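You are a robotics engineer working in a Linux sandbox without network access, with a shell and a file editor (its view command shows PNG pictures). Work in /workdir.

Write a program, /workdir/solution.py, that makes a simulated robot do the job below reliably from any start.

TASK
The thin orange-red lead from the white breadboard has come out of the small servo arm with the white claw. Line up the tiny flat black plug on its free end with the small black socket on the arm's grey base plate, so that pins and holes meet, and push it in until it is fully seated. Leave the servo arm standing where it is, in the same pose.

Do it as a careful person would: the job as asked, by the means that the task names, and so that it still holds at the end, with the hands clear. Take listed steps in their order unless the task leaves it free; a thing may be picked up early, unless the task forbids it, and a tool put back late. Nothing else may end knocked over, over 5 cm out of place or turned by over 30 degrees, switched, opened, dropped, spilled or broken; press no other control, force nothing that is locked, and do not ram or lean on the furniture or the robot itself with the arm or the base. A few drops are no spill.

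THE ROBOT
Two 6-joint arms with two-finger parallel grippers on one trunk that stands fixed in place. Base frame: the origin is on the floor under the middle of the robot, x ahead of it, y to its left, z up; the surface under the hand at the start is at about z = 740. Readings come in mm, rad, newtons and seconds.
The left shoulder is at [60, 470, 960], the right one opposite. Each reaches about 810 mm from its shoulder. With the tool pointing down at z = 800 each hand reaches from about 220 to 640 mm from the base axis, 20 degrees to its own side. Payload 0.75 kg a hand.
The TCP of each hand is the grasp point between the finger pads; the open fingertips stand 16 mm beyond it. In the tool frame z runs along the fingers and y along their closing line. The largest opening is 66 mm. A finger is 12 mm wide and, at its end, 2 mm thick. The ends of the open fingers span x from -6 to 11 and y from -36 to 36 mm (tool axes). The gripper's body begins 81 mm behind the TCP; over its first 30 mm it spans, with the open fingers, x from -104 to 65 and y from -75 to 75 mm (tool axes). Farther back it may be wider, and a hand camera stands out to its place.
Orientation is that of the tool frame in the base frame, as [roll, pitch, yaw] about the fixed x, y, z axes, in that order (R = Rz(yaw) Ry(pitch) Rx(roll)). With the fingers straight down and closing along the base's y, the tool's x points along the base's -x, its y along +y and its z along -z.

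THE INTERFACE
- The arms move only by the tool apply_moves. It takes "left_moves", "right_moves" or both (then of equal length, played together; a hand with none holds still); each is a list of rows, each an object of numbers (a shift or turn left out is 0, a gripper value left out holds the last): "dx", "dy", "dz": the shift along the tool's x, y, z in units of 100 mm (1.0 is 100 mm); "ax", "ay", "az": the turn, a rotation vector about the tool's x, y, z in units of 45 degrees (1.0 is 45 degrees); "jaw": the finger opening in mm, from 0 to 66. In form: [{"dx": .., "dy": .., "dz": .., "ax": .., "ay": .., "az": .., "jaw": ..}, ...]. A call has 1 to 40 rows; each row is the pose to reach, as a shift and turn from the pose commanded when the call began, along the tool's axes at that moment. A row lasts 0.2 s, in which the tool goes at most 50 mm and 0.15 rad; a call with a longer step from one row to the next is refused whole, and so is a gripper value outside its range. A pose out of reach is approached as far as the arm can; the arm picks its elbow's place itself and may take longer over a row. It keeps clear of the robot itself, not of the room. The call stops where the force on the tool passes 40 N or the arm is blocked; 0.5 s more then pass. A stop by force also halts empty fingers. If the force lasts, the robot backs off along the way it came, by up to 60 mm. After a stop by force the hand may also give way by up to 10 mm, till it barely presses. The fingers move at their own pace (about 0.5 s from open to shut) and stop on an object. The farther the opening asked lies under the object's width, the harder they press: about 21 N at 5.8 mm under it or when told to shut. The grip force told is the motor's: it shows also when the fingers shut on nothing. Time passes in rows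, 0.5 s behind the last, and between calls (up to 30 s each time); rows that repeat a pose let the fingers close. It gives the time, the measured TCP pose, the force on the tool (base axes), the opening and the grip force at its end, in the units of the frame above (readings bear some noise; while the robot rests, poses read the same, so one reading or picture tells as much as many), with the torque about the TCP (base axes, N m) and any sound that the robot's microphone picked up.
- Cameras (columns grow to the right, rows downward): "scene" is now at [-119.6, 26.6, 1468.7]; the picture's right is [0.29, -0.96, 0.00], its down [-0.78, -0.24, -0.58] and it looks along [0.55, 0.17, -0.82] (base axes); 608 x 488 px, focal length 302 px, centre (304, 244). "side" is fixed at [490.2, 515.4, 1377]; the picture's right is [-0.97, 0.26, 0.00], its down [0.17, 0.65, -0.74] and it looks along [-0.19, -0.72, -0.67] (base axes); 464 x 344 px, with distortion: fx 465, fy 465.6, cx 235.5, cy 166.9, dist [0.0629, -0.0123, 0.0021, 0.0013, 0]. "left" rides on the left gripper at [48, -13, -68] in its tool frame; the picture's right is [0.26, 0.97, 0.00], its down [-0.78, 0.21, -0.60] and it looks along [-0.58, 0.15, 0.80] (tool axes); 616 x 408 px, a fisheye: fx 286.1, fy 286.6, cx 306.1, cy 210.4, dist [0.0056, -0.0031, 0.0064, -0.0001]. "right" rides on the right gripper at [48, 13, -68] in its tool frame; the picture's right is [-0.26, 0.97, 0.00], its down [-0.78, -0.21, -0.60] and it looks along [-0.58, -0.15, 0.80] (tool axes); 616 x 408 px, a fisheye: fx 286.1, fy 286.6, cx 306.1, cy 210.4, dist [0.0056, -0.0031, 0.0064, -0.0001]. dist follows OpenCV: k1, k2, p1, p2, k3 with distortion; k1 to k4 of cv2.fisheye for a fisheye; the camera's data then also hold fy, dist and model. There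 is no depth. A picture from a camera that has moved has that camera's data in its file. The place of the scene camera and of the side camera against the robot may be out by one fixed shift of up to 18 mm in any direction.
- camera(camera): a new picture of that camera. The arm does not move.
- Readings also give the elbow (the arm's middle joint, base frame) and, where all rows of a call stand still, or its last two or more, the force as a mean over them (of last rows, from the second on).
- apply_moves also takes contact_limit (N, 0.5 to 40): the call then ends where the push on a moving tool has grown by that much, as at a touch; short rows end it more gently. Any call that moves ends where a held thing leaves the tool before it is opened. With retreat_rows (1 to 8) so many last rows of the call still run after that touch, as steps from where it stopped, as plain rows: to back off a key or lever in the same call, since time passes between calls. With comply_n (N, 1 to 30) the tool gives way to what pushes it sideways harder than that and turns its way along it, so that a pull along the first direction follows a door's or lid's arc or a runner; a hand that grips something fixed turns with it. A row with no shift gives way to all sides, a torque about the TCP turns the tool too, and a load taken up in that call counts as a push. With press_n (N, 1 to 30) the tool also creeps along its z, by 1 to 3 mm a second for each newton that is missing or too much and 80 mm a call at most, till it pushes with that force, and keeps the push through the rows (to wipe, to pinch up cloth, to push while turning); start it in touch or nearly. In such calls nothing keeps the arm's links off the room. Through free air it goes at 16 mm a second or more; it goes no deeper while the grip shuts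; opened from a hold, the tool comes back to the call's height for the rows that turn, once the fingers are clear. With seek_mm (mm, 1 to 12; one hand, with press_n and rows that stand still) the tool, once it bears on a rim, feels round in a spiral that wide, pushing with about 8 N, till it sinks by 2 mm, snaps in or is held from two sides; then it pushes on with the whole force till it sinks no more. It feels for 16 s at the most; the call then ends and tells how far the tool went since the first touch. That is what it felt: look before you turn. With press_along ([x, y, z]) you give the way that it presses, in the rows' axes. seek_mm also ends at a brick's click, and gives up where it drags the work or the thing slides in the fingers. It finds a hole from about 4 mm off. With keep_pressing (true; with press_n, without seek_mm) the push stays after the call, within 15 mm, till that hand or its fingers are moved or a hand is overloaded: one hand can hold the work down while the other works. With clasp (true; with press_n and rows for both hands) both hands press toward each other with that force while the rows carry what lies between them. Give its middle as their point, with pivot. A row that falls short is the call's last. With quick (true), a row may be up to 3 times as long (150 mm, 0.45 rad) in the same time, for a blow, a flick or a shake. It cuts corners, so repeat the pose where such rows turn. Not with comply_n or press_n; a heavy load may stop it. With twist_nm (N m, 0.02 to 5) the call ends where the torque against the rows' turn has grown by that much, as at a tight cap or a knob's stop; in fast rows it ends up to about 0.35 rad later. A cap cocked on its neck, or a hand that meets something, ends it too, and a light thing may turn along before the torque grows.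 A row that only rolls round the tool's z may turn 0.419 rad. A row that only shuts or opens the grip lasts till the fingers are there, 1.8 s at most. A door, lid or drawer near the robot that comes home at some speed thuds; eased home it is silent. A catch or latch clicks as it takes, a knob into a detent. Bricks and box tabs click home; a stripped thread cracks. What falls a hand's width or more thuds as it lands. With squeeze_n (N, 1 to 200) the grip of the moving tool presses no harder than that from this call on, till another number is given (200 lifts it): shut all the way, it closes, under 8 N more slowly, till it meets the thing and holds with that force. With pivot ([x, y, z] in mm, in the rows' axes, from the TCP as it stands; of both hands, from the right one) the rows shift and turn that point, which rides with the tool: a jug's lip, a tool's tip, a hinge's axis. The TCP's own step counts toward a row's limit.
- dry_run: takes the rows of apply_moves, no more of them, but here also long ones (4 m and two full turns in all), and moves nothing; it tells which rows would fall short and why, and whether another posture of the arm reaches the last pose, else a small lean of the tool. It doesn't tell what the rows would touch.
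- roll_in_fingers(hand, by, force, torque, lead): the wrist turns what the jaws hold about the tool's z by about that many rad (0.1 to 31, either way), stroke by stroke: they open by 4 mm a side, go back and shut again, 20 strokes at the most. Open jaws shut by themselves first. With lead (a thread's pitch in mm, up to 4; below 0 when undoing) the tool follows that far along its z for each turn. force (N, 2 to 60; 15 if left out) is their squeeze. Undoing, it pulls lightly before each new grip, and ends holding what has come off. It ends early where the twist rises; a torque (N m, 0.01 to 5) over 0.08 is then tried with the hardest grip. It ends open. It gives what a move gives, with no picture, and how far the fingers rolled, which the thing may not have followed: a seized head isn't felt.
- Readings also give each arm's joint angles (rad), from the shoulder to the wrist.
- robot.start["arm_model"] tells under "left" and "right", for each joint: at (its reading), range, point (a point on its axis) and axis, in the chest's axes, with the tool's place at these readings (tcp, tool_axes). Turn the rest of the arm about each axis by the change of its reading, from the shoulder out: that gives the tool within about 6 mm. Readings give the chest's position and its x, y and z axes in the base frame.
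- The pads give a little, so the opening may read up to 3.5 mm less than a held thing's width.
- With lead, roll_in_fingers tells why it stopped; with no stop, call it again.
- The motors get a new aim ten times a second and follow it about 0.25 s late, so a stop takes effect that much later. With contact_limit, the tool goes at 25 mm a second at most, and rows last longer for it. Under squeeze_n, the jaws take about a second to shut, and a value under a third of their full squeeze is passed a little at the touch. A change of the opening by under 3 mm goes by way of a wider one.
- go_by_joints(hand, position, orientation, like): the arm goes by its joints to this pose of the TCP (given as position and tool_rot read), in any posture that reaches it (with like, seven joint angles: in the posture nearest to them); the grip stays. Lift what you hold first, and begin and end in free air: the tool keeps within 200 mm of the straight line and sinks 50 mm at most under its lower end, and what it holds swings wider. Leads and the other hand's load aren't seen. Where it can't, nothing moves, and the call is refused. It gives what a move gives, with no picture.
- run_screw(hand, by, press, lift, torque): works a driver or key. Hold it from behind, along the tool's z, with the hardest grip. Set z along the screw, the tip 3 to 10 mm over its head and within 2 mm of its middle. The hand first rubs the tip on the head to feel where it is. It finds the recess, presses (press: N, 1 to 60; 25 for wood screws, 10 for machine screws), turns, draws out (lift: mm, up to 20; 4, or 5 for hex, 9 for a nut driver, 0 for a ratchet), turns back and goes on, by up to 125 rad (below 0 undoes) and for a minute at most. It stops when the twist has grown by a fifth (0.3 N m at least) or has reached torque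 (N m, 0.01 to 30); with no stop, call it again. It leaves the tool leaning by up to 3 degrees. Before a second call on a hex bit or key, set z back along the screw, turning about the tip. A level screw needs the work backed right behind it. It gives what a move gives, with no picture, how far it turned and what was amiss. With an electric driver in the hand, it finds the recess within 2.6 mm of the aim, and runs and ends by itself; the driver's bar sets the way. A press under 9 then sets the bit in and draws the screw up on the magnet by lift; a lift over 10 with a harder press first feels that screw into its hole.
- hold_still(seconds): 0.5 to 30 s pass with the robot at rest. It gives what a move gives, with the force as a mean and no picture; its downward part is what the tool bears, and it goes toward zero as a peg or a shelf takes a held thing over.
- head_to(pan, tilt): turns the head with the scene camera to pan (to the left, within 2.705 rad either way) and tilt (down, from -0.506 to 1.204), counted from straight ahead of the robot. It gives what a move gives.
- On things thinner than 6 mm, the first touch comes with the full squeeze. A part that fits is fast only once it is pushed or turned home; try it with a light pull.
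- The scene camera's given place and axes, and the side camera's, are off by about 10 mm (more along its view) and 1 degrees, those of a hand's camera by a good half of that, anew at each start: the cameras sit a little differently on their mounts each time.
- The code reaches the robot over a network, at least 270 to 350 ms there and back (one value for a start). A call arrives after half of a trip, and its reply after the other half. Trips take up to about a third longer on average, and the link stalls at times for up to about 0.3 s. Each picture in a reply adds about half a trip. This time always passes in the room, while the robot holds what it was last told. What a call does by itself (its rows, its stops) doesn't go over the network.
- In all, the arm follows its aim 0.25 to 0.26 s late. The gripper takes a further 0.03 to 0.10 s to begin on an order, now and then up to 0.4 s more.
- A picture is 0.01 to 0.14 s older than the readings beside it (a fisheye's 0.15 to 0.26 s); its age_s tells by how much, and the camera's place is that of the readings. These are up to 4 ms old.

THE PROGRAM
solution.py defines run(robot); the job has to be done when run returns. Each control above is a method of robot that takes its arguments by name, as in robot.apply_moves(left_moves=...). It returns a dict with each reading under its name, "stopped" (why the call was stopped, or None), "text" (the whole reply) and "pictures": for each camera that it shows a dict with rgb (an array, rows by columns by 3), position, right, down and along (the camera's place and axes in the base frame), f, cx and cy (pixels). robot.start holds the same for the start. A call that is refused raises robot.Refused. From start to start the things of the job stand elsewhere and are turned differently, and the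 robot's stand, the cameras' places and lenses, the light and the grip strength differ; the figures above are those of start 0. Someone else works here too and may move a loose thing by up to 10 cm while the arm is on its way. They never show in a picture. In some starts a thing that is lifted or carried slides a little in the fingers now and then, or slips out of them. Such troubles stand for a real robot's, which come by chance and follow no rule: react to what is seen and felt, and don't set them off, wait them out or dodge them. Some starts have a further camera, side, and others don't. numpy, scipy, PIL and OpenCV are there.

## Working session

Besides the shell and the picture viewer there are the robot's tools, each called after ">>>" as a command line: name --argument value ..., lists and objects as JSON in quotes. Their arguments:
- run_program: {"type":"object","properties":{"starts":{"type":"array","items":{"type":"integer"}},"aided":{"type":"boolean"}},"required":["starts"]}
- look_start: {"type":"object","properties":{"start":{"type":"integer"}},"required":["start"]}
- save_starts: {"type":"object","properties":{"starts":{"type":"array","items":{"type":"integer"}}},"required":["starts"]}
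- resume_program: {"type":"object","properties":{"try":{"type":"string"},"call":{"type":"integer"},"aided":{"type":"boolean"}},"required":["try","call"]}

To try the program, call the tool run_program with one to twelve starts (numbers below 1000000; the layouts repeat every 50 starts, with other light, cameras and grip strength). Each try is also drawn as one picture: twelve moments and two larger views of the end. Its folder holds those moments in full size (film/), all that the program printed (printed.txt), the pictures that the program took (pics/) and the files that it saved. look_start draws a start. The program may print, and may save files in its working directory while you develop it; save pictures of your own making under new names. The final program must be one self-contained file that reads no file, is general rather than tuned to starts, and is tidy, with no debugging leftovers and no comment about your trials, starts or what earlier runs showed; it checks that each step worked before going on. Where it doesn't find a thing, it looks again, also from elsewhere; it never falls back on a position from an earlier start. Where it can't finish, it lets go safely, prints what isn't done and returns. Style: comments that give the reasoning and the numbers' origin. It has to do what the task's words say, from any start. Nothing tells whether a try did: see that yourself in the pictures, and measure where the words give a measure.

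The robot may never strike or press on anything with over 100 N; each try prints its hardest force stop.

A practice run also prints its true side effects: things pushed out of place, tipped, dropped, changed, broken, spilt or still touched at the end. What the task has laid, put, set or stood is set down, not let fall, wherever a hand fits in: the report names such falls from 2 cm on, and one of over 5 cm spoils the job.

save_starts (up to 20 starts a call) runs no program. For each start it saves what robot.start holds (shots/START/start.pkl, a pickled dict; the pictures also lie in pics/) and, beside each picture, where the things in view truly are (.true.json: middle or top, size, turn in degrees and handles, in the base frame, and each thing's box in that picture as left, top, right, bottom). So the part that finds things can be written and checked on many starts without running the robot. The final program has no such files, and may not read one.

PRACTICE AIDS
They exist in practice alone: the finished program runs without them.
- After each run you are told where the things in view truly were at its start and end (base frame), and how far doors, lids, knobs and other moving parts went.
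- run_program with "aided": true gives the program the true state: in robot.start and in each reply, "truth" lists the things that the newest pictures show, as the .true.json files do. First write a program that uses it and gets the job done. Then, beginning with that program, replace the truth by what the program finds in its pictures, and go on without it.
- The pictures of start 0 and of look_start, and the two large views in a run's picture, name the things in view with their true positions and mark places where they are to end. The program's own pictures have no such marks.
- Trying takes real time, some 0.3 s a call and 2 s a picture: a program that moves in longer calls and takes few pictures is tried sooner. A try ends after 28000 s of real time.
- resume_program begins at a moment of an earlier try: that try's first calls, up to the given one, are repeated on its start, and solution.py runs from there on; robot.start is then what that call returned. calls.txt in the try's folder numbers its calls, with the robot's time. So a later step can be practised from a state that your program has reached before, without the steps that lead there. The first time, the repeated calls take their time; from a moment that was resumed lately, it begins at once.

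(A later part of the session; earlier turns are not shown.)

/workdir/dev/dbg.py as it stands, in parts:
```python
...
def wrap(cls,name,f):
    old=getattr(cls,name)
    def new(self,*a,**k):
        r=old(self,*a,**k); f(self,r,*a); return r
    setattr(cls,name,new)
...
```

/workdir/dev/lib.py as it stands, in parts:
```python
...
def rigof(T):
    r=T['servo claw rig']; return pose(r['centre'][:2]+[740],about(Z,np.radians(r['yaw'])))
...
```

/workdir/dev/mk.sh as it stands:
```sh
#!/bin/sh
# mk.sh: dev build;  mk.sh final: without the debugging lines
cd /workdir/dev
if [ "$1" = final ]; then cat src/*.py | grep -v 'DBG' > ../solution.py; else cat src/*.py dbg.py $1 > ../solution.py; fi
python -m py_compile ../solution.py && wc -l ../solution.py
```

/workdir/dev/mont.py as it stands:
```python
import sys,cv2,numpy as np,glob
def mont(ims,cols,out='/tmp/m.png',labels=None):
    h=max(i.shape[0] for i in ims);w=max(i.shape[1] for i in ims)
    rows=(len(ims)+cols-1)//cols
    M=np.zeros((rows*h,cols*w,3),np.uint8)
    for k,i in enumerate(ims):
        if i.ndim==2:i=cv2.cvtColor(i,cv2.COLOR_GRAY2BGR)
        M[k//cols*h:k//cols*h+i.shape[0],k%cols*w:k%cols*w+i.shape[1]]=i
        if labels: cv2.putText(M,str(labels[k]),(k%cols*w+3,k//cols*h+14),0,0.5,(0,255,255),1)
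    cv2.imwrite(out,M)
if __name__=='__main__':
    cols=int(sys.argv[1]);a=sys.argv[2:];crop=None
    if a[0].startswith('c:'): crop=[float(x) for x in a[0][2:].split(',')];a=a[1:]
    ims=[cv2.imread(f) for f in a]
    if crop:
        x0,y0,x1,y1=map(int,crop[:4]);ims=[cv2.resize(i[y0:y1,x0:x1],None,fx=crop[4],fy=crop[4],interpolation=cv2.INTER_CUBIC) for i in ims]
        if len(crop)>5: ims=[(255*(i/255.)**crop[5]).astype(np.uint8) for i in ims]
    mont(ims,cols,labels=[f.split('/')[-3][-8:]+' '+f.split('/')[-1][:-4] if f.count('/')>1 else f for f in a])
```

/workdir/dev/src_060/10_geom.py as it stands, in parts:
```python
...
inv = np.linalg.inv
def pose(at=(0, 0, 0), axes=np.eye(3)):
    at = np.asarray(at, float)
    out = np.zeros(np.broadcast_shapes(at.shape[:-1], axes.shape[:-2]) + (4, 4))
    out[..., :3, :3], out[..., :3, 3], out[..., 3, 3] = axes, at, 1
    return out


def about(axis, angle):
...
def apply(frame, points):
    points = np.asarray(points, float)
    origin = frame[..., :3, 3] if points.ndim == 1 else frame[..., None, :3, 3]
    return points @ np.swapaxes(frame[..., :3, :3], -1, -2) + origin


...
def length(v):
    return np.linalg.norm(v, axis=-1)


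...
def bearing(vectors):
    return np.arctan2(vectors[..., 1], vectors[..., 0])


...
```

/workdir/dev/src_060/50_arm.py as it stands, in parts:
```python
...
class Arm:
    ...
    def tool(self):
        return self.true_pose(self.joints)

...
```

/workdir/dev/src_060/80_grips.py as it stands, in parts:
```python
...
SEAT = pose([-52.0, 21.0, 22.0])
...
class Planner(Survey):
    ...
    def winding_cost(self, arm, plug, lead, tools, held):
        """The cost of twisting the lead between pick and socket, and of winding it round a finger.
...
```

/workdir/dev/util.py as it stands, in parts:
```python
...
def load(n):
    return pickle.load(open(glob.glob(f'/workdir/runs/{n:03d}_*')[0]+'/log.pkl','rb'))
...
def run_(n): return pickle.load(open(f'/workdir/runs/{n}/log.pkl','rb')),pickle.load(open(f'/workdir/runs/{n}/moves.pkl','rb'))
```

View /tmp/a.png

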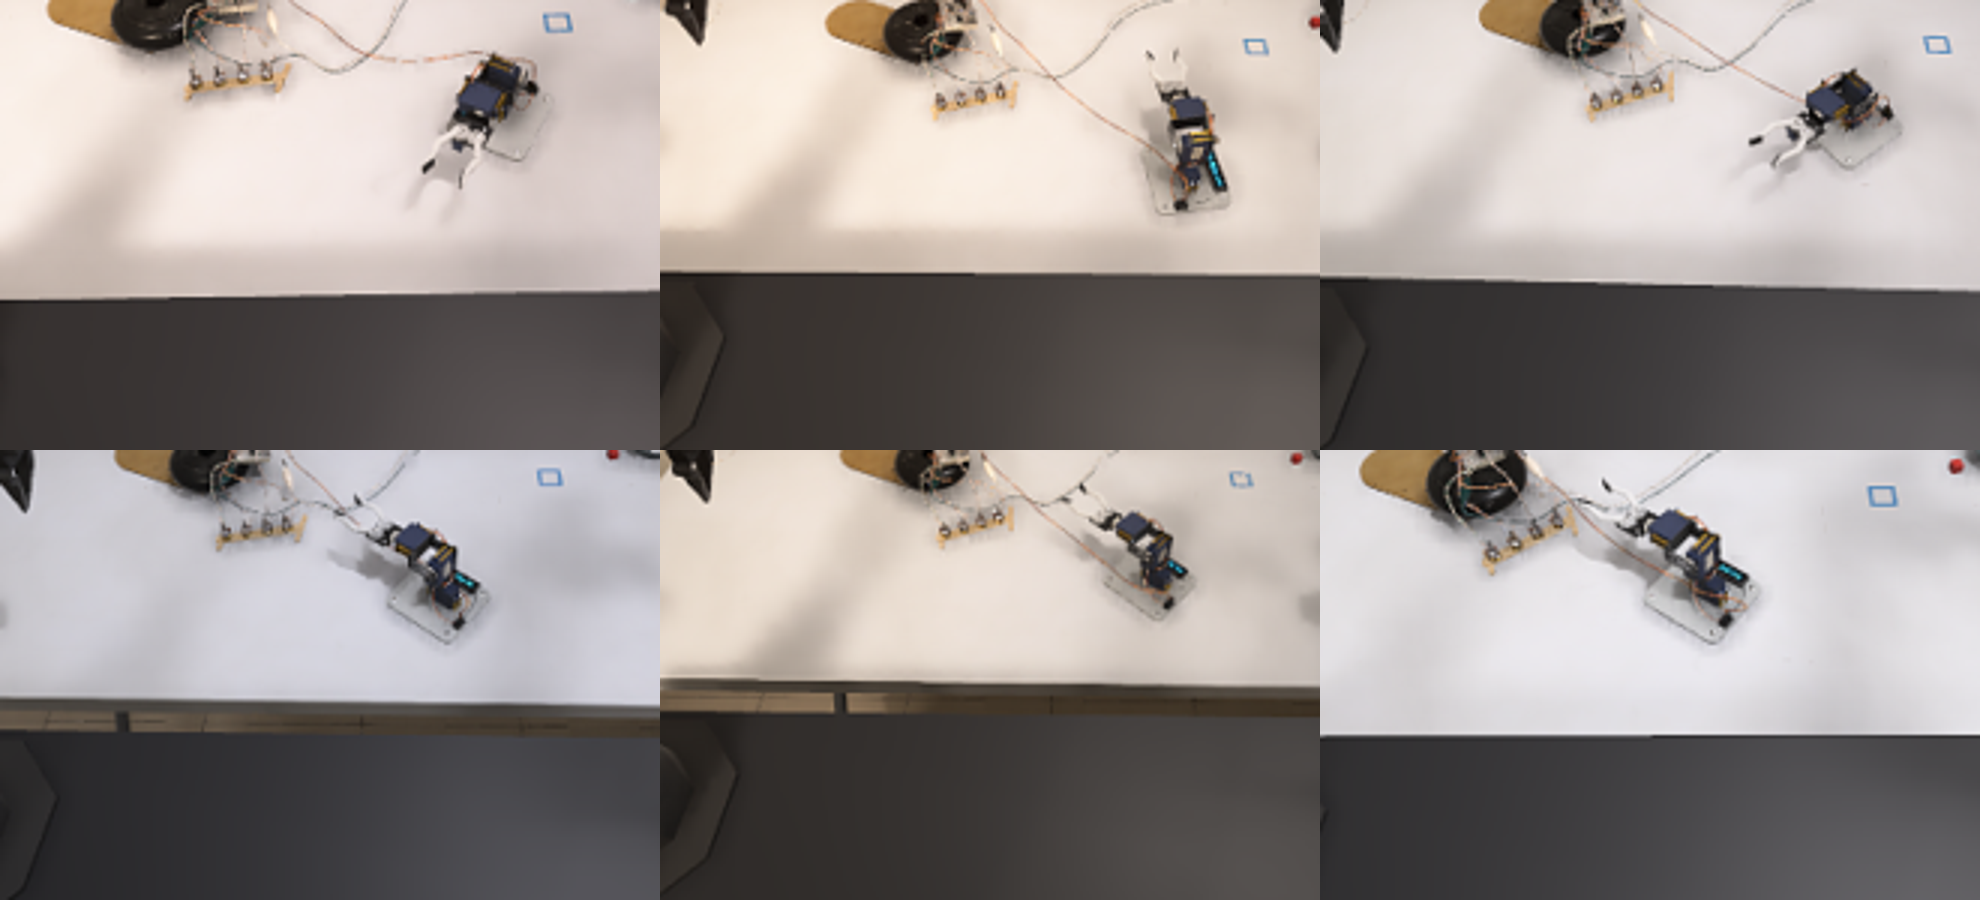

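```bash
cd /workdir/dev; cat util.py | head -40; cat > t_pull.py <<'E'
from lib import *
import os
rows=[]
for d in sorted(_g.glob('/workdir/runs/0[45]*_start*')):
    n=os.path.basename(d)
    if int(n[:3])<44 or not os.path.exists(d+'/moves.pkl'): continue
    M=pickle.load(open(d+'/moves.pkl','rb'))
    if not M: continue
    T=M[-1]['truth']
    if not all(k in T for k in('weight disc','knob board','servo lead rig plug')): continue
    disc=np.array(T['weight disc']['centre'][:2]); off=np.round((disc-[648,313])/50)*50
    def body(T):
        k=T['knob board']; return pose(k['centre'][:2]+[0],about(Z,np.radians(k['yaw']+52)))@pose([-572-off[0],-237-off[1],0])
    A0=np.r_[np.array([693,317])+off,819]; B0=np.r_[np.array([684,321])+off,806]
    p=np.array(T['servo lead rig plug']['centre']); R=rigof(T)
    if abs(p[2]-762)>1: continue
    seat=apply(R,[-52,21,22]); b=body(T)
    a=apply(inv(R),A0)-[-52,21,0]
    rows.append((length((seat-A0)[:2]),f"{n:14s} L{int(n.split('start')[1])%50:2d} need {length((seat-A0)[:2]):4.0f} disc {length(seat[:2]-disc):4.0f} dir {np.degrees(bearing(a)):5.0f} end {length((seat-apply(b,A0))[:2]):4.0f} bb {length(apply(b,B0)-B0):4.0f} knob {length(np.array(T['knob board']['centre'][:2])-off-[572,237]):3.0f} turn {T['knob board']['yaw']+52:4.0f} tilt {T['knob board']['tilt']}"))
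for _,r in sorted(rows): print(r)
E
python3 t_pull.py | awk '$4>430 || $5>430'
```

```text
import sys; sys.path.insert(0,'/workdir/dev')
import pickle,glob,json,numpy as np,cv2
from mont import mont
from scipy.spatial.transform import Rotation as Rot
np.set_printoptions(precision=2,suppress=True,linewidth=180)
def load(n):
    return pickle.load(open(glob.glob(f'/workdir/runs/{n:03d}_*')[0]+'/log.pkl','rb'))
def gam(im,g=0.55): return (255*(im/255.)**g).astype(np.uint8)
def bgr(e): return np.ascontiguousarray(e['pic']['rgb'][:,:,::-1])
def truth(s):
    T={}
    for f in glob.glob(f'/workdir/shots/{s}/pics/*.true.json'):
        for t in json.load(open(f))['things']: T[t['name']]=t
    return T
def shot(s): return pickle.load(open(f'/workdir/shots/{s}/start.pkl','rb'))
def grid(im,x0,y0,x1,y1,k,step=20):
    o=cv2.resize(im[y0:y1,x0:x1],None,fx=k,fy=k,interpolation=cv2.INTER_CUBIC)
    for x in range((x0+step-1)//step*step,x1,step):
        X=int((x-x0+.5)*k); cv2.putText(o,str(x),(X-12,10),0,0.35,(255,0,0),1)
        for y in range((y0+step-1)//step*step,y1,step):
            Y=int((y-y0+.5)*k); cv2.drawMarker(o,(X,Y),(255,255,0),0,5,1); cv2.putText(o,str(y),(0,Y+3),0,0.35,(255,0,0),1)
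    return o
K=dict(f=286.1,fy=286.6,cx=306.1,cy=210.4,dist=[0.0056,-0.0031,0.0064,-0.0001])
def fproj(P,K=K):
    P=np.asarray(P,float); r=np.hypot(P[...,0],P[...,1])+1e-12; t=np.arctan2(r,P[...,2]); k=K['dist']; t2=t*t
    d=t*(1+t2*(k[0]+t2*(k[1]+t2*(k[2]+t2*k[3]))))/r
    return np.stack([K['f']*d*P[...,0]+K['cx'],K['fy']*d*P[...,1]+K['cy']],-1)
def fray(uv,K=K):
    uv=np.asarray(uv,float); x=(uv[...,0]-K['cx'])/K['f']; y=(uv[...,1]-K['cy'])/K['fy']; d=np.hypot(x,y)+1e-12; t=d.copy(); k=K['dist']
    for _ in range(6): t2=t*t; t=d/(1+t2*(k[0]+t2*(k[1]+t2*(k[2]+t2*k[3]))))
    return np.stack([x/d*np.sin(t),y/d*np.sin(t),np.cos(t)],-1)
def campose(p):
    R=np.stack([p['right'],p['down'],p['along']],1); return np.array(p['position'],float),Rot.from_matrix(R).as_matrix()
def Rz(a): return Rot.from_euler('z',a).as_matrix()
def Ex(w): return Rot.from_rotvec(w).as_matrix()
def Lg(R): return Rot.from_matrix(R).as_rotvec()
def run_(n): return pickle.load(open(f'/workdir/runs/{n}/log.pkl','rb')),pickle.load(open(f'/workdir/runs/{n}/moves.pkl','rb'))Traceback (most recent call last):
  File "/workdir/dev/t_pull.py", line 4, in <module>
    for d in sorted(_g.glob('/workdir/runs/0[45]*_start*')):
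                    ^^
NameError: name '_g' is not defined. Did you mean: 'Lg'?
```

```bash
cd /workdir/dev; sed -i 's/_g.glob/glob.glob/' t_pull.py; python3 t_pull.py | tail -52
```

```text
048_start200   L 0 need  390 disc  363 dir  -154 end  390 bb    0 knob   0 turn    0 tilt 0
053_start302   L 2 need  398 disc  367 dir   157 end  398 bb    0 knob   0 turn    0 tilt 0
044_start167   L17 need  403 disc  381 dir  -150 end  403 bb    0 knob   0 turn    0 tilt 0
053_start317   L17 need  404 disc  382 dir  -149 end  404 bb    0 knob   0 turn    0 tilt 0
050_start31    L31 need  404 disc  382 dir   165 end  404 bb    0 knob   0 turn    0 tilt 0
050_start29    L29 need  419 disc  384 dir   121 end  419 bb    0 knob   0 turn    0 tilt 0
054_start329   L29 need  419 disc  384 dir   121 end  419 bb    0 knob   0 turn    0 tilt 0
053_start308   L 8 need  429 disc  402 dir   117 end  429 bb    0 knob   0 turn    0 tilt 0
049_start22    L22 need  430 disc  406 dir  -136 end  430 bb    0 knob   0 turn    0 tilt 0
054_start322   L22 need  430 disc  406 dir  -136 end  430 bb    0 knob   0 turn    0 tilt 0
053_start309   L 9 need  436 disc  412 dir   133 end  436 bb    0 knob   0 turn    0 tilt 0
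048_start215   L15 need  441 disc  420 dir   170 end  441 bb    0 knob   0 turn    0 tilt 0
056_start329   L29 need  448 disc  412 dir   110 end  448 bb    0 knob   0 turn    0 tilt 0
053_start310   L10 need  451 disc  420 dir    66 end  427 bb   25 knob  20 turn   -7 tilt 0
049_start23    L23 need  454 disc  421 dir   -26 end  454 bb    0 knob   0 turn    0 tilt 0
054_start323   L23 need  454 disc  421 dir   -26 end  454 bb    0 knob   0 turn    0 tilt 0
049_start21    L21 need  460 disc  430 dir  -105 end  460 bb    0 knob   0 turn    0 tilt 0
054_start321   L21 need  460 disc  430 dir  -105 end  460 bb    0 knob   0 turn    0 tilt 0
053_start319   L19 need  467 disc  442 dir  -125 end  467 bb    0 knob   0 turn    0 tilt 0
053_start304   L 4 need  468 disc  447 dir   170 end  468 bb    0 knob   0 turn    0 tilt 0
053_start314   L14 need  469 disc  440 dir   142 end  469 bb    0 knob   0 turn    0 tilt 0
053_start311   L11 need  484 disc  456 dir    14 end  484 bb    0 knob   0 turn    0 tilt 0
049_start20    L20 need  484 disc  457 dir    30 end  439 bb   46 knob  33 turn  -14 tilt 0
050_start20    L20 need  485 disc  457 dir    29 end  436 bb   49 knob  38 turn  -14 tilt 0
051_start70    L20 need  485 disc  458 dir    29 end  440 bb   44 knob  35 turn  -13 tilt 0
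057_start329   L29 need  486 disc  449 dir    95 end  454 bb   31 knob  32 turn  -10 tilt 0
050_start30    L30 need  486 disc  461 dir   125 end  486 bb    0 knob   0 turn    0 tilt 0
049_start27    L27 need  491 disc  470 dir   174 end  491 bb    0 knob   0 turn    0 tilt 0
054_start327   L27 need  491 disc  470 dir   174 end  491 bb    0 knob   0 turn    0 tilt 0
054_start318   L18 need  493 disc  466 dir   104 end  487 bb    7 knob   4 turn   -2 tilt 0
045_start207   L 7 need  496 disc  471 dir   -54 end  496 bb    0 knob   0 turn    0 tilt 0
046_start157   L 7 need  496 disc  470 dir   -54 end  470 bb   24 knob  23 turn   -9 tilt 0
047_start107   L 7 need  496 disc  471 dir   -54 end  480 bb   15 knob  16 turn   -5 tilt 0
048_start107   L 7 need  496 disc  471 dir   -54 end  479 bb   16 knob  18 turn   -5 tilt 0
050_start28    L28 need  499 disc  476 dir   -51 end  475 bb   27 knob  13 turn   -9 tilt 0
051_start78    L28 need  499 disc  476 dir   -51 end  475 bb   27 knob  12 turn   -9 tilt 0
049_start25    L25 need  499 disc  475 dir   -16 end  499 bb    0 knob   0 turn    0 tilt 0
054_start325   L25 need  499 disc  475 dir   -16 end  499 bb    0 knob   0 turn    0 tilt 0
049_start24    L24 need  506 disc  491 dir  -129 end  506 bb    0 knob   0 turn    0 tilt 0
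051_start24    L24 need  506 disc  491 dir  -129 end  506 bb    0 knob   0 turn    0 tilt 0
051_start74    L24 need  506 disc  490 dir  -129 end  506 bb    0 knob   0 turn    0 tilt 0
049_start26    L26 need  507 disc  483 dir   -19 end  503 bb    4 knob   2 turn   -1 tilt 0
054_start326   L26 need  507 disc  483 dir   -19 end  503 bb    4 knob   2 turn   -1 tilt 0
053_start301   L 1 need  511 disc  480 dir    72 end  469 bb   42 knob  35 turn  -12 tilt 0
051_start266   L16 need  521 disc  488 dir    16 end  484 bb   36 knob  34 turn  -11 tilt 0
048_start203   L 3 need  555 disc  530 dir    18 end  555 bb    0 knob   0 turn    0 tilt 0
044_start162   L12 need  559 disc  533 dir   -18 end  491 bb   71 knob  42 turn  -22 tilt 0
045_start212   L12 need  559 disc  532 dir   -18 end  495 bb   69 knob  37 turn  -22 tilt 0
046_start212   L12 need  559 disc  532 dir   -18 end  495 bb   62 knob  50 turn  -16 tilt 0
051_start262   L12 need  559 disc  532 dir   -18 end  490 bb   74 knob  39 turn  -24 tilt 0
052_start262   L12 need  559 disc  532 dir   -18 end  490 bb   74 knob  39 turn  -24 tilt 0
048_start205   L 5 need  607 disc  583 dir   -37 end  485 bb  132 knob  63 turn  -36 tilt 12
```

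```bash
cd /workdir/dev; cat > t_pull2.py <<'E'
from lib import *
for n in sys.argv[1:]:
    L,M=run_(n); T=M[-1]['truth']; print(n)
    disc=np.array(T['weight disc']['centre'][:2]); off=np.round((disc-[648,313])/50)*50
    def body(T):
        k=T['knob board']; return pose(k['centre'][:2]+[0],about(Z,np.radians(k['yaw']+52)))@pose([-572-off[0],-237-off[1],0])
    A0=np.r_[np.array([693,317])+off,819]; last=0
    for e in sorted(L+M,key=lambda e:e['n']):
        T=e['truth']
        if 'knob board' not in T or 'servo lead rig plug' not in T: continue
        a=apply(body(T),A0); d=length(a-A0); p=np.array(T['servo lead rig plug']['centre'])
        if abs(d-last)>2: print('  ',e['n'],e['tag'],f"moved {d:.0f} span {length((p-a)[:2]):.0f} plug-seat",(apply(inv(rigof(T)),p)-[-52,21,22]).round(),'yaw',T['servo lead rig plug']['yaw']-T['servo claw rig']['yaw']); last=d
    print(''.join('   '+l for l in open(f'/workdir/runs/{n}/printed.txt') if 'grip' in l or 'slack' in l or 'drag' in l),end='')
E
python3 t_pull2.py 052_start262 046_start212 051_start70 053_start301 051_start266 053_start310 051_start78; grep -n "MARGIN" src/*.py; sed -n '/def route/,/^$/p' src/60_bench.py
```

```text
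052_start262
   133 follow moved 78 span 490 plug-seat [-0.  0.  0.] yaw -2.0
046_start212
   140 sight_socket moved 65 span 501 plug-seat [-6. -0.  9.] yaw -6.0
   [41] [409.6 100.5 746.4] yaw -95 tilt 1 46 grip 12.2 left w3 lean 38 open 27
   dragged 5.65 left [-139.5   10.3] -50.0
   [78] [289.9 137.1 746. ] yaw -98 tilt 0 21 grip 7.4 right w3 lean 23 open 27
   dragged 5.87 left [-40.9 -85.1] -50.0
   [115] [274.2  78.4 749.5] yaw -99 tilt 12 15 grip 7.3 right w3 lean 15 open 27
   slack 11.81
051_start70
   61 follow moved 28 span 455 plug-seat [-13.  33.  10.] yaw -15.0
   63 follow moved 47 span 457 plug-seat [-17.  -4.   8.] yaw -6.0
   [41] [358.6 182.2 745.1] yaw -105 tilt 2 46 grip 1.4 left w12 lean 41 open 20
   slack 11.34
053_start301
   62 follow moved 44 span 479 plug-seat [-9. -8.  7.] yaw 67.0
   [41] [393.8  64.8 745.1] yaw -50 tilt 2 46 grip 3.5 left w12 lean 41 open 20
   slack 11.51
   [94] [369.6  69.6 745.2] yaw -45 tilt 18 46 grip 4.0 right w3 lean 22 open 11
   dragged 2.79 left [-12.5  52. ] 0.0
   [130] [350.2 128.5 745.6] yaw -60 tilt 7 46 grip 5.1 left w3 lean 45 open 22
   dragged 2.92 left [-23.  -15.1] -0.0
   [166] [327.7 114.7 745.6] yaw -62 tilt 13 46 grip 4.9 left w3 lean 42 open 14
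   [191] [331.7  96.8 745.2] yaw -50 tilt 26 46 grip 6.5 left w3 lean -29 open 14
   dragged 2.95 left [17.3 96.5] -0.0
   [228] [340.8 201.6 745.1] yaw -59 tilt 26 46 grip 6.2 left w3 lean -28 open 14
   dragged 3.06 left [ 19.2 -58.8] -25.0
   [265] [347.  160.7 745.3] yaw -85 tilt 26 46 grip 6.9 left w3 lean -29 open 14
   slack 11.38
051_start266
   61 follow moved 38 span 498 plug-seat [-16.   4.  10.] yaw -23.0
   [40] [417.2 107.  745. ] yaw -99 tilt 1 46 grip 4.1 right w3 lean 47 open 17
   slack 11.97
053_start310
   61 follow moved 27 span 441 plug-seat [-13. -10.   9.] yaw -2.0
   [40] [408.2 172.6 745.6] yaw 27 tilt 1 46 grip 2.8 left w12 lean 33 open 20
   slack 11.97
051_start78
   180 follow moved 28 span 475 plug-seat [ 0. -0.  0.] yaw -8.0
   [82] [449.8 114.7 745.1] yaw -89 tilt 1 46 grip none
   dragged 11.09 left [  89.5 -134.9] 25.0
   [125] [546.5 -17.8 745.1] yaw -31 tilt 1 22 grip 6.0 right w3 lean -24 open 17
   slack 10.64
src/60_bench.py:11:MARGIN = 15.0  # a moving hand trails its path by up to a centimetre
src/60_bench.py:57:            needed = np.minimum(MARGIN, (gaps - 2 + 0.2 * apart(tools[:, None], ends)).min(axis=1))
src/90_job.py:207:                    & (length(tips - anchor) < max(length(ends - anchor).max() + MARGIN, TAUT - 25))
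    def route(self, arm, goal, allowed):
        """Tool poses, 10 mm apart, that lead the hand to goal clear of everything.
```

```bash
cd /workdir/dev; cat src/60_bench.py; sed -n 1,140p src/70_survey.py
```

```text
# ---------------------------------------------------------------- the bench

# The breadboard lies on a black disc, and its knob board reaches 170 mm from the disc's
# middle; the hands keep out of that circle on every side.
DISC = boxes([-64, -25, 4, 64, 25, 50], [-25, -64, 4, 25, 64, 50], [-49, -49, 4, 49, 49, 50])
CONTROLLER = boxes([-80, -80, 0, 80, 80, 95], [-170, -75, 0, 170, 75, 45],
                   [-75, -170, 0, 75, 170, 45], [-130, -130, 0, 130, 130, 45])
DECK = boxes([-300, -700, 0, 190, 700, 840])
MARGIN = 15.0  # a moving hand trails its path by up to a centimetre


class Bench:
    """Where things stand, and how the hands get about between them."""

    def __init__(self, link):
        self.link = link
        self.arms = [Arm(link, hand) for hand in HANDS]
        self.rig = self.controller = None
        self.random = np.random.default_rng(0)

    def other(self, arm):
        return self.arms[arm is self.arms[0]]

    def off_plate(self, points):
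        """How far points lie from the servo arm's base plate, up to 60 mm."""
        return box_distance(apply(inv(self.rig), points), FOOT)

    def clearance(self, tools, opening, beside=None):
        """The least gap between a hand and everything else, the other hand at beside included.

        Fingertips may come down to the bench and the socket, so those count 20 mm farther.
        """
        skin = SKIN + np.multiply.outer(opening, SKIN_PER_OPENING)
        spare = 20.0 * (SKIN[:, 2] > -20)
        in_rig = apply(inv(self.rig) @ tools, skin)
        gaps = [box_distance(in_rig, TOWER), in_rig[..., 2] + spare, box_distance(in_rig, FOOT) + spare,
                box_distance(apply(inv(self.controller) @ tools, skin), CONTROLLER),
                box_distance(apply(tools, skin), DECK)]
        if beside is not None:
            gaps.append(box_distance(apply(inv(beside) @ tools, skin), WHOLE_HAND, 75.0) - 15)
        return np.min(gaps, axis=(0, -1))

    def route(self, arm, goal, allowed):
        """Tool poses, 10 mm apart, that lead the hand to goal clear of everything.

        allowed tells for places of the fingertips whether the way may pass there. Where the
        straight way is barred, a tree of detours grows from each end till the two meet.
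        """
        start, opening, beside = arm.tool, arm.opening, self.other(arm).tool
        ends = np.array([start, goal])
        gaps = self.clearance(ends, opening, beside)

        def clear(tools):
            # Close to either end the hand needs no more room than it has there.
            needed = np.minimum(MARGIN, (gaps - 2 + 0.2 * apart(tools[:, None], ends)).min(axis=1))
            return self.clearance(tools, opening, beside) >= needed

        def linked(a, b):
            tools = arm.sweep(a, b)
            return (arm.can_follow(tools) and allowed(apply(tools[1:-1], FINGERTIP)).all()
                    and clear(tools[::5]).all() and clear(tools).all())

        def straightened(way):
            last = next(k for k in range(len(way) - 1, 0, -1) if k == 1 or linked(way[0], way[k]))
            return [*arm.sweep(way[0], way[last])[1:], *(straightened(way[last:]) if way[last + 1:] else [])]

        def reach_out(tree, via):
            nodes = np.array([way[-1] for way in tree])
            nearest = np.argsort(apart(nodes, via) + 60 * length(arm.joints_for(nodes) - arm.joints_for(via)))
            way = next((tree[k] + [via] for k in dict.fromkeys([0, *nearest[:2]]) if linked(nodes[k], via)), None)
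            tree += [way] if way else []
            return way

        if linked(start, goal):
            return arm.sweep(start, goal)[1:]
        trees = [[start]], [[goal]]
        for turn in range(8):
            seeds = [way[-1] for way in min(trees, key=len)] if turn % 2 else arm.sweep(start, goal)
            scatter = self.random.normal(size=(3000, 6)) * self.random.uniform(0.1, 1, (3000, 1))
            vias = self.random.choice(seeds, 3000) @ pose(FINGERTIP) @ from_twist(scatter * [0, 0, 0, 0.4, 0.5, 0.7])
            vias = shifted(vias @ pose(-FINGERTIP), scatter[:, :3] * [110, 110, 60])
            vias = vias[np.isfinite(arm.strain(arm.joints_for(vias))) & allowed(apply(vias, FINGERTIP))][:600]
            vias = vias[clear(vias)][:250]
            for via in vias[np.argsort(apart(vias[:, None], ends).sum(axis=1))]:
                out, back = (reach_out(tree, via) for tree in trees)
                if out and back:
                    return np.array(straightened(out + back[-2::-1]))
        raise Failed(f"the {arm.hand} hand has no clear way")

    def travel(self, arm, goal, jaw=66.0):
        """Takes the empty hand to goal, above the lead; the fingers open only once it is there."""
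        lowest = min(TABLE + LEAD_HEIGHT, apply(arm.tool, FINGERTIP)[2], apply(goal, FINGERTIP)[2]) - 3
        path = self.route(arm, goal, lambda tips: tips[:, 2] > lowest)
        wider = jaw > arm.opening + 1
        arm.follow(path[::-3][::-1], None if wider else jaw)
        if wider:
            arm.grip(jaw)

    def park(self, arm):
        if self.rig is not None and length((arm.tool - arm.rest)[:3, 3]) > 50:
            self.travel(arm, arm.rest)

    def view_of(self, arm, target, distances, earlier=(), margin=25.0, small=False):
        """Goes to look at the target, from a direction unlike those of the earlier views."""
        heading, lean, distance = combinations(np.radians(np.arange(0, 360, 15)), (0, 0.2, 0.4, 0.6, 0.75), distances)
        axes = pointing_down(heading, lean)
        gaze = axes @ unit(np.array([-0.25, -0.1 * arm.side, 1.0]))  # free of the fingers
        tools = pose(target - distance[:, None] * gaze, axes) @ pose(-arm.mount[:3, 3])
        joints, beside = arm.joints_for(tools), self.other(arm).tool
        cost = 0.25 * arm.strain(joints) + (distance - distances[0]) / 200 + 0.08 * length(joints - arm.joints) - 0.1 * lean
        unlike = [length(gaze - unit(target - view.frame[:3, 3])) for view in earlier]
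        cost -= np.min([np.full(len(gaze), 0.8), *unlike], axis=0) + 2 * np.min([np.full(len(gaze), 0.35), *unlike[-2:]], axis=0)
        cost[apply(tools, FINGERTIP)[:, 2] < TABLE + LEAD_HEIGHT + 5] = np.inf
        for frame, solids in [(beside, WHOLE_HAND)] + [(self.rig, TOWER)] * small:
            # A dark thing is lost both behind another one and in front of it.
            origin, rays = apply(inv(frame), target), gaze @ frame[:3, :3]
            cost[np.isfinite(hits(origin, -rays, solids, 6.0))] = np.inf
            cost[np.isfinite(hits(origin, rays, solids, 10.0))] += 1.0
        if small:
            cost += np.isfinite(hits(origin, rays, RIG[:2], 10.0)) - 0.5 * np.minimum(lean, 0.6)
        for best in np.argsort(cost)[:np.isfinite(cost).sum()]:
            if self.clearance(tools[best], 66, beside) > margin:
                self.travel(arm, tools[best])
                return arm.look()
        raise Failed(f"the {arm.hand} hand cannot get a view of {np.round(target)}")


# ---------------------------------------------------------------- finding things

# How far an arm may be off: the described 2 to 6 degrees lie mostly in the wrist.
ERROR_SPREAD = np.array([0.015, 0.015, 0.015, 0.04, 0.04, 0.04, 0.5, 0.5, 1.5])
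RIG_MIDDLE = np.array([15.0, 0.0, 45.0])


def on_bench(place):
    return pose([place[0], place[1], TABLE], about(Z, place[2]))


def beyond_reach(points):
    """How far points lie outside the part of the bench that the hands can work on."""
    return length(np.maximum(np.abs(points[..., :2] - [500, 0]) - [260, 450], 0))


class Survey(Bench):
    """The bench together with the means to find what is on it.

    The servo arm doubles as a calibration target: each view of it gives the hand's true
    pose against it, and all such sightings together give its place and the arms' errors.
    """

    def __init__(self, link):
        super().__init__(link)
        self.sightings, self.places, self.misfit = [], np.zeros((0, 3)), 0.0
        self.recent = []
        self.gazes = itertools.cycle([(0.0, 0.9), (-0.25, 1.05), (0.2, 1.0)])  # of the head
        self.enough = 0.82      # the share of an outline that has to fit
        self.rig_pixels = None  # where the scene camera shows the servo arm's dark parts

    def survey(self):
        self.rig_pixels = None
        for arm in self.arms:
            # What stands on the bench is not known yet, so a low hand first rises above it all.
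            if (low := TABLE + 170 - arm.tool[2, 3]) > 0 and self.rig is not None:
                arm.follow(arm.sweep(arm.tool, shifted(arm.tool, [0, 0, low])))
            arm.jump(arm.inverse(arm.rest))
        pan, tilt = next(self.gazes)
        self.link.call("head_to", pan=pan, tilt=tilt)
        scene = self.link.picture("scene")
        # Poor light, or a joint of the servo arm that is a degree off, makes outlines fit less
        # well, so each further survey asks for a little less.
        self.enough = max(self.enough - 0.07, 0.55)
        self.rig = rig = self.rig_in(scene)
        self.controller = self.controller_in(scene, rig)
        for arm in self.by_distance(rig[:3, 3]):
            self.calibrate(arm)
        # The scene camera misplaces the disc by as many pixels as the servo arm.
        off = np.clip(scene.project(apply(self.rig, RIG_MIDDLE)) - scene.project(apply(rig, RIG_MIDDLE)), -15, 15)
        self.controller = pose(scene.on_level(scene.project(self.controller[:3, 3]) + off, TABLE))
        self.rig_pixels = scene.silhouette(rig, RIG) & (scene.grey < 0.4 * scene.bench.mean())

    def rig_has_moved(self):
        """The robot's arms are dark too, so only a move can turn the servo arm's pixels bright."""
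        if self.rig_pixels is None:
            return True
        scene = self.link.picture("scene")
        DBG2('moved', np.mean(scene.grey[self.rig_pixels] > 0.6 * scene.bench.mean()), self.rig_pixels.sum())
        return np.mean(scene.grey[self.rig_pixels] > 0.6 * scene.bench.mean()) > 0.15

    def by_distance(self, point):
        return sorted(self.arms, key=lambda arm: length(arm.shoulder - point))

    def rig_in(self, scene):
        turns, found = np.radians(np.arange(0, 360, 8)), []
        for seed in itertools.product((350, 550), (-300, -100, 100, 300), [0]):
            _, rig = match_shape(scene, RIG, on_bench(seed), 110, turns)
            score, rig = match_shape(scene, RIG, rig, 20, turns)
            in_camera = inv(scene.frame) @ rig
            sight = (scene, lambda x: in_camera @ pose([*x[:2], 0], about(Z, x[2])), rig_outline(scene))
            share = fit_outlines([sight], [10, 10, 0.1], (3, 2, 2))[2]
            found.append((score + share - beyond_reach(rig[:3, 3]) / 200, rig))
        # Another dark thing may match the silhouette, but not the outline as well.
        score, rig = max(found, key=lambda entry: entry[0])
        if score < self.enough + 0.3:
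            raise Failed("the scene camera does not show the servo arm")
        return rig

    def controller_in(self, scene, rig):
        scene = copy.copy(scene)
        taken = scene.silhouette(rig, RIG)
        for arm in self.arms:
            taken |= scene.silhouette(arm.tool, WHOLE_HAND)
        scene.grey = np.where(grown(taken, 8), scene.bench.mean(), scene.grey)
        found = [match_shape(scene, DISC, on_bench(seed), 110, [0.0])
                 for seed in itertools.product((450, 650), range(-300, 301, 200), [0])]
        return max(found, key=lambda entry: entry[0] - beyond_reach(entry[1][:3, 3]) / 400)[1]

    def calibrate(self, arm):
        """Finds where the arm's camera sits on the hand, and where the hand truly is."""
        views, fitted, mounted = [], 0, False
        while fitted < 4:
            if len(views) == fitted + 3:
                raise Failed(f"the {arm.hand} hand's pictures do not match the servo arm")
            view = self.view_of(arm, apply(self.rig, RIG_MIDDLE), (250, 280, 310), views, margin=45.0)
            views.append(view)
            if not mounted:
                # Two openings tell the camera's distance from the fingers.
                shots = [(view, arm.opening)]
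                arm.grip(30)
                mount, share = fit_mount(arm.hand, shots + [(arm.look(), arm.opening)])
                if share < self.enough:
                    continue
                arm.mount, mounted = mount, True
            fitted += self.sight_rig(arm, view)
        self.recent += [(arm, view) for view in views]
        self.park(arm)

    def sight_rig(self, arm, view):
        """Takes in a view of the whole servo arm; tells whether the model fitted it."""
        view.frame = arm.true_pose(view.joints) @ arm.mount
        for reach, turns in ((60, range(-10, 11, 5)), (130, range(0, 360, 8))):
            _, guess = match_shape(view, RIG, self.rig, reach, np.radians(turns))
            _, guess = match_shape(view, RIG, guess, 25, np.radians(range(-12, 13, 4)))
            in_camera = inv(view.frame) @ guess @ pose(RIG_MIDDLE)
            sight = (view, lambda x: in_camera @ from_twist(x) @ pose(-RIG_MIDDLE), rig_outline(view))
            fits = [fit_outlines([sight], np.repeat([10, 0.06], 3), (12, 10, 7, 5, 3, 2, 2), np.r_[offset, 0, 0, 0])
                    for offset in np.vstack([np.zeros(3), 8 * sphere(6)])]
            x, covariance, share = max(fits, key=lambda fit: fit[2])
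            if share > self.enough:
                # Beyond the fit's own doubt, the arm's model is good to 0.5 mm and 0.2 degrees.
                weight = np.linalg.cholesky(inv(4 * covariance + np.diag(np.repeat([0.5, 0.0035], 3) ** 2))).T
                self.add_sighting(arm, view.joints, arm.mount @ in_camera @ from_twist(x), weight)
                return True
        return False

    def add_sighting(self, arm, joints, in_tool, weight):
        def residuals(x):
            errors, places = x[:18].reshape(2, 9), x[18:].reshape(-1, 3)
            misses = [w @ to_twist(inv(on_bench(places[k]) @ pose(RIG_MIDDLE)) @ a.true_pose(q, errors[self.arms.index(a)]) @ seen)
                      for a, q, seen, w, k in self.sightings]
            return np.concatenate([*misses, *(errors / ERROR_SPREAD)])

        def solve(places):
            self.sightings[-1][-1] = len(places) - 1
            start = np.concatenate([*(a.error for a in self.arms), *places])
            return least_squares(residuals, start, x_scale="jac")
```

```bash
cd /workdir/dev; cat >> dbg.py <<'E'
def _wound(s,g,plug,lead):
    global TAUT
    if g.arm is None: return
    t=TAUT; c=[]
    for TAUT in(-1e9,1e9): c.append(s.winding_cost(g.arm,plug,lead,g.tool[None],g.held[None])[0])
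    TAUT=t; print(f'   wound {(c[0]-c[1])/5:.2f} est {length((s.rig@SEAT-s.controller)[:3,3]):.0f}')
wrap(Job,'plan_grip',_wound)
E
cat > y13.py <<'E'
SLACK=0.0
E
./mk.sh y13.py
```

```text
1860 ../solution.py
```

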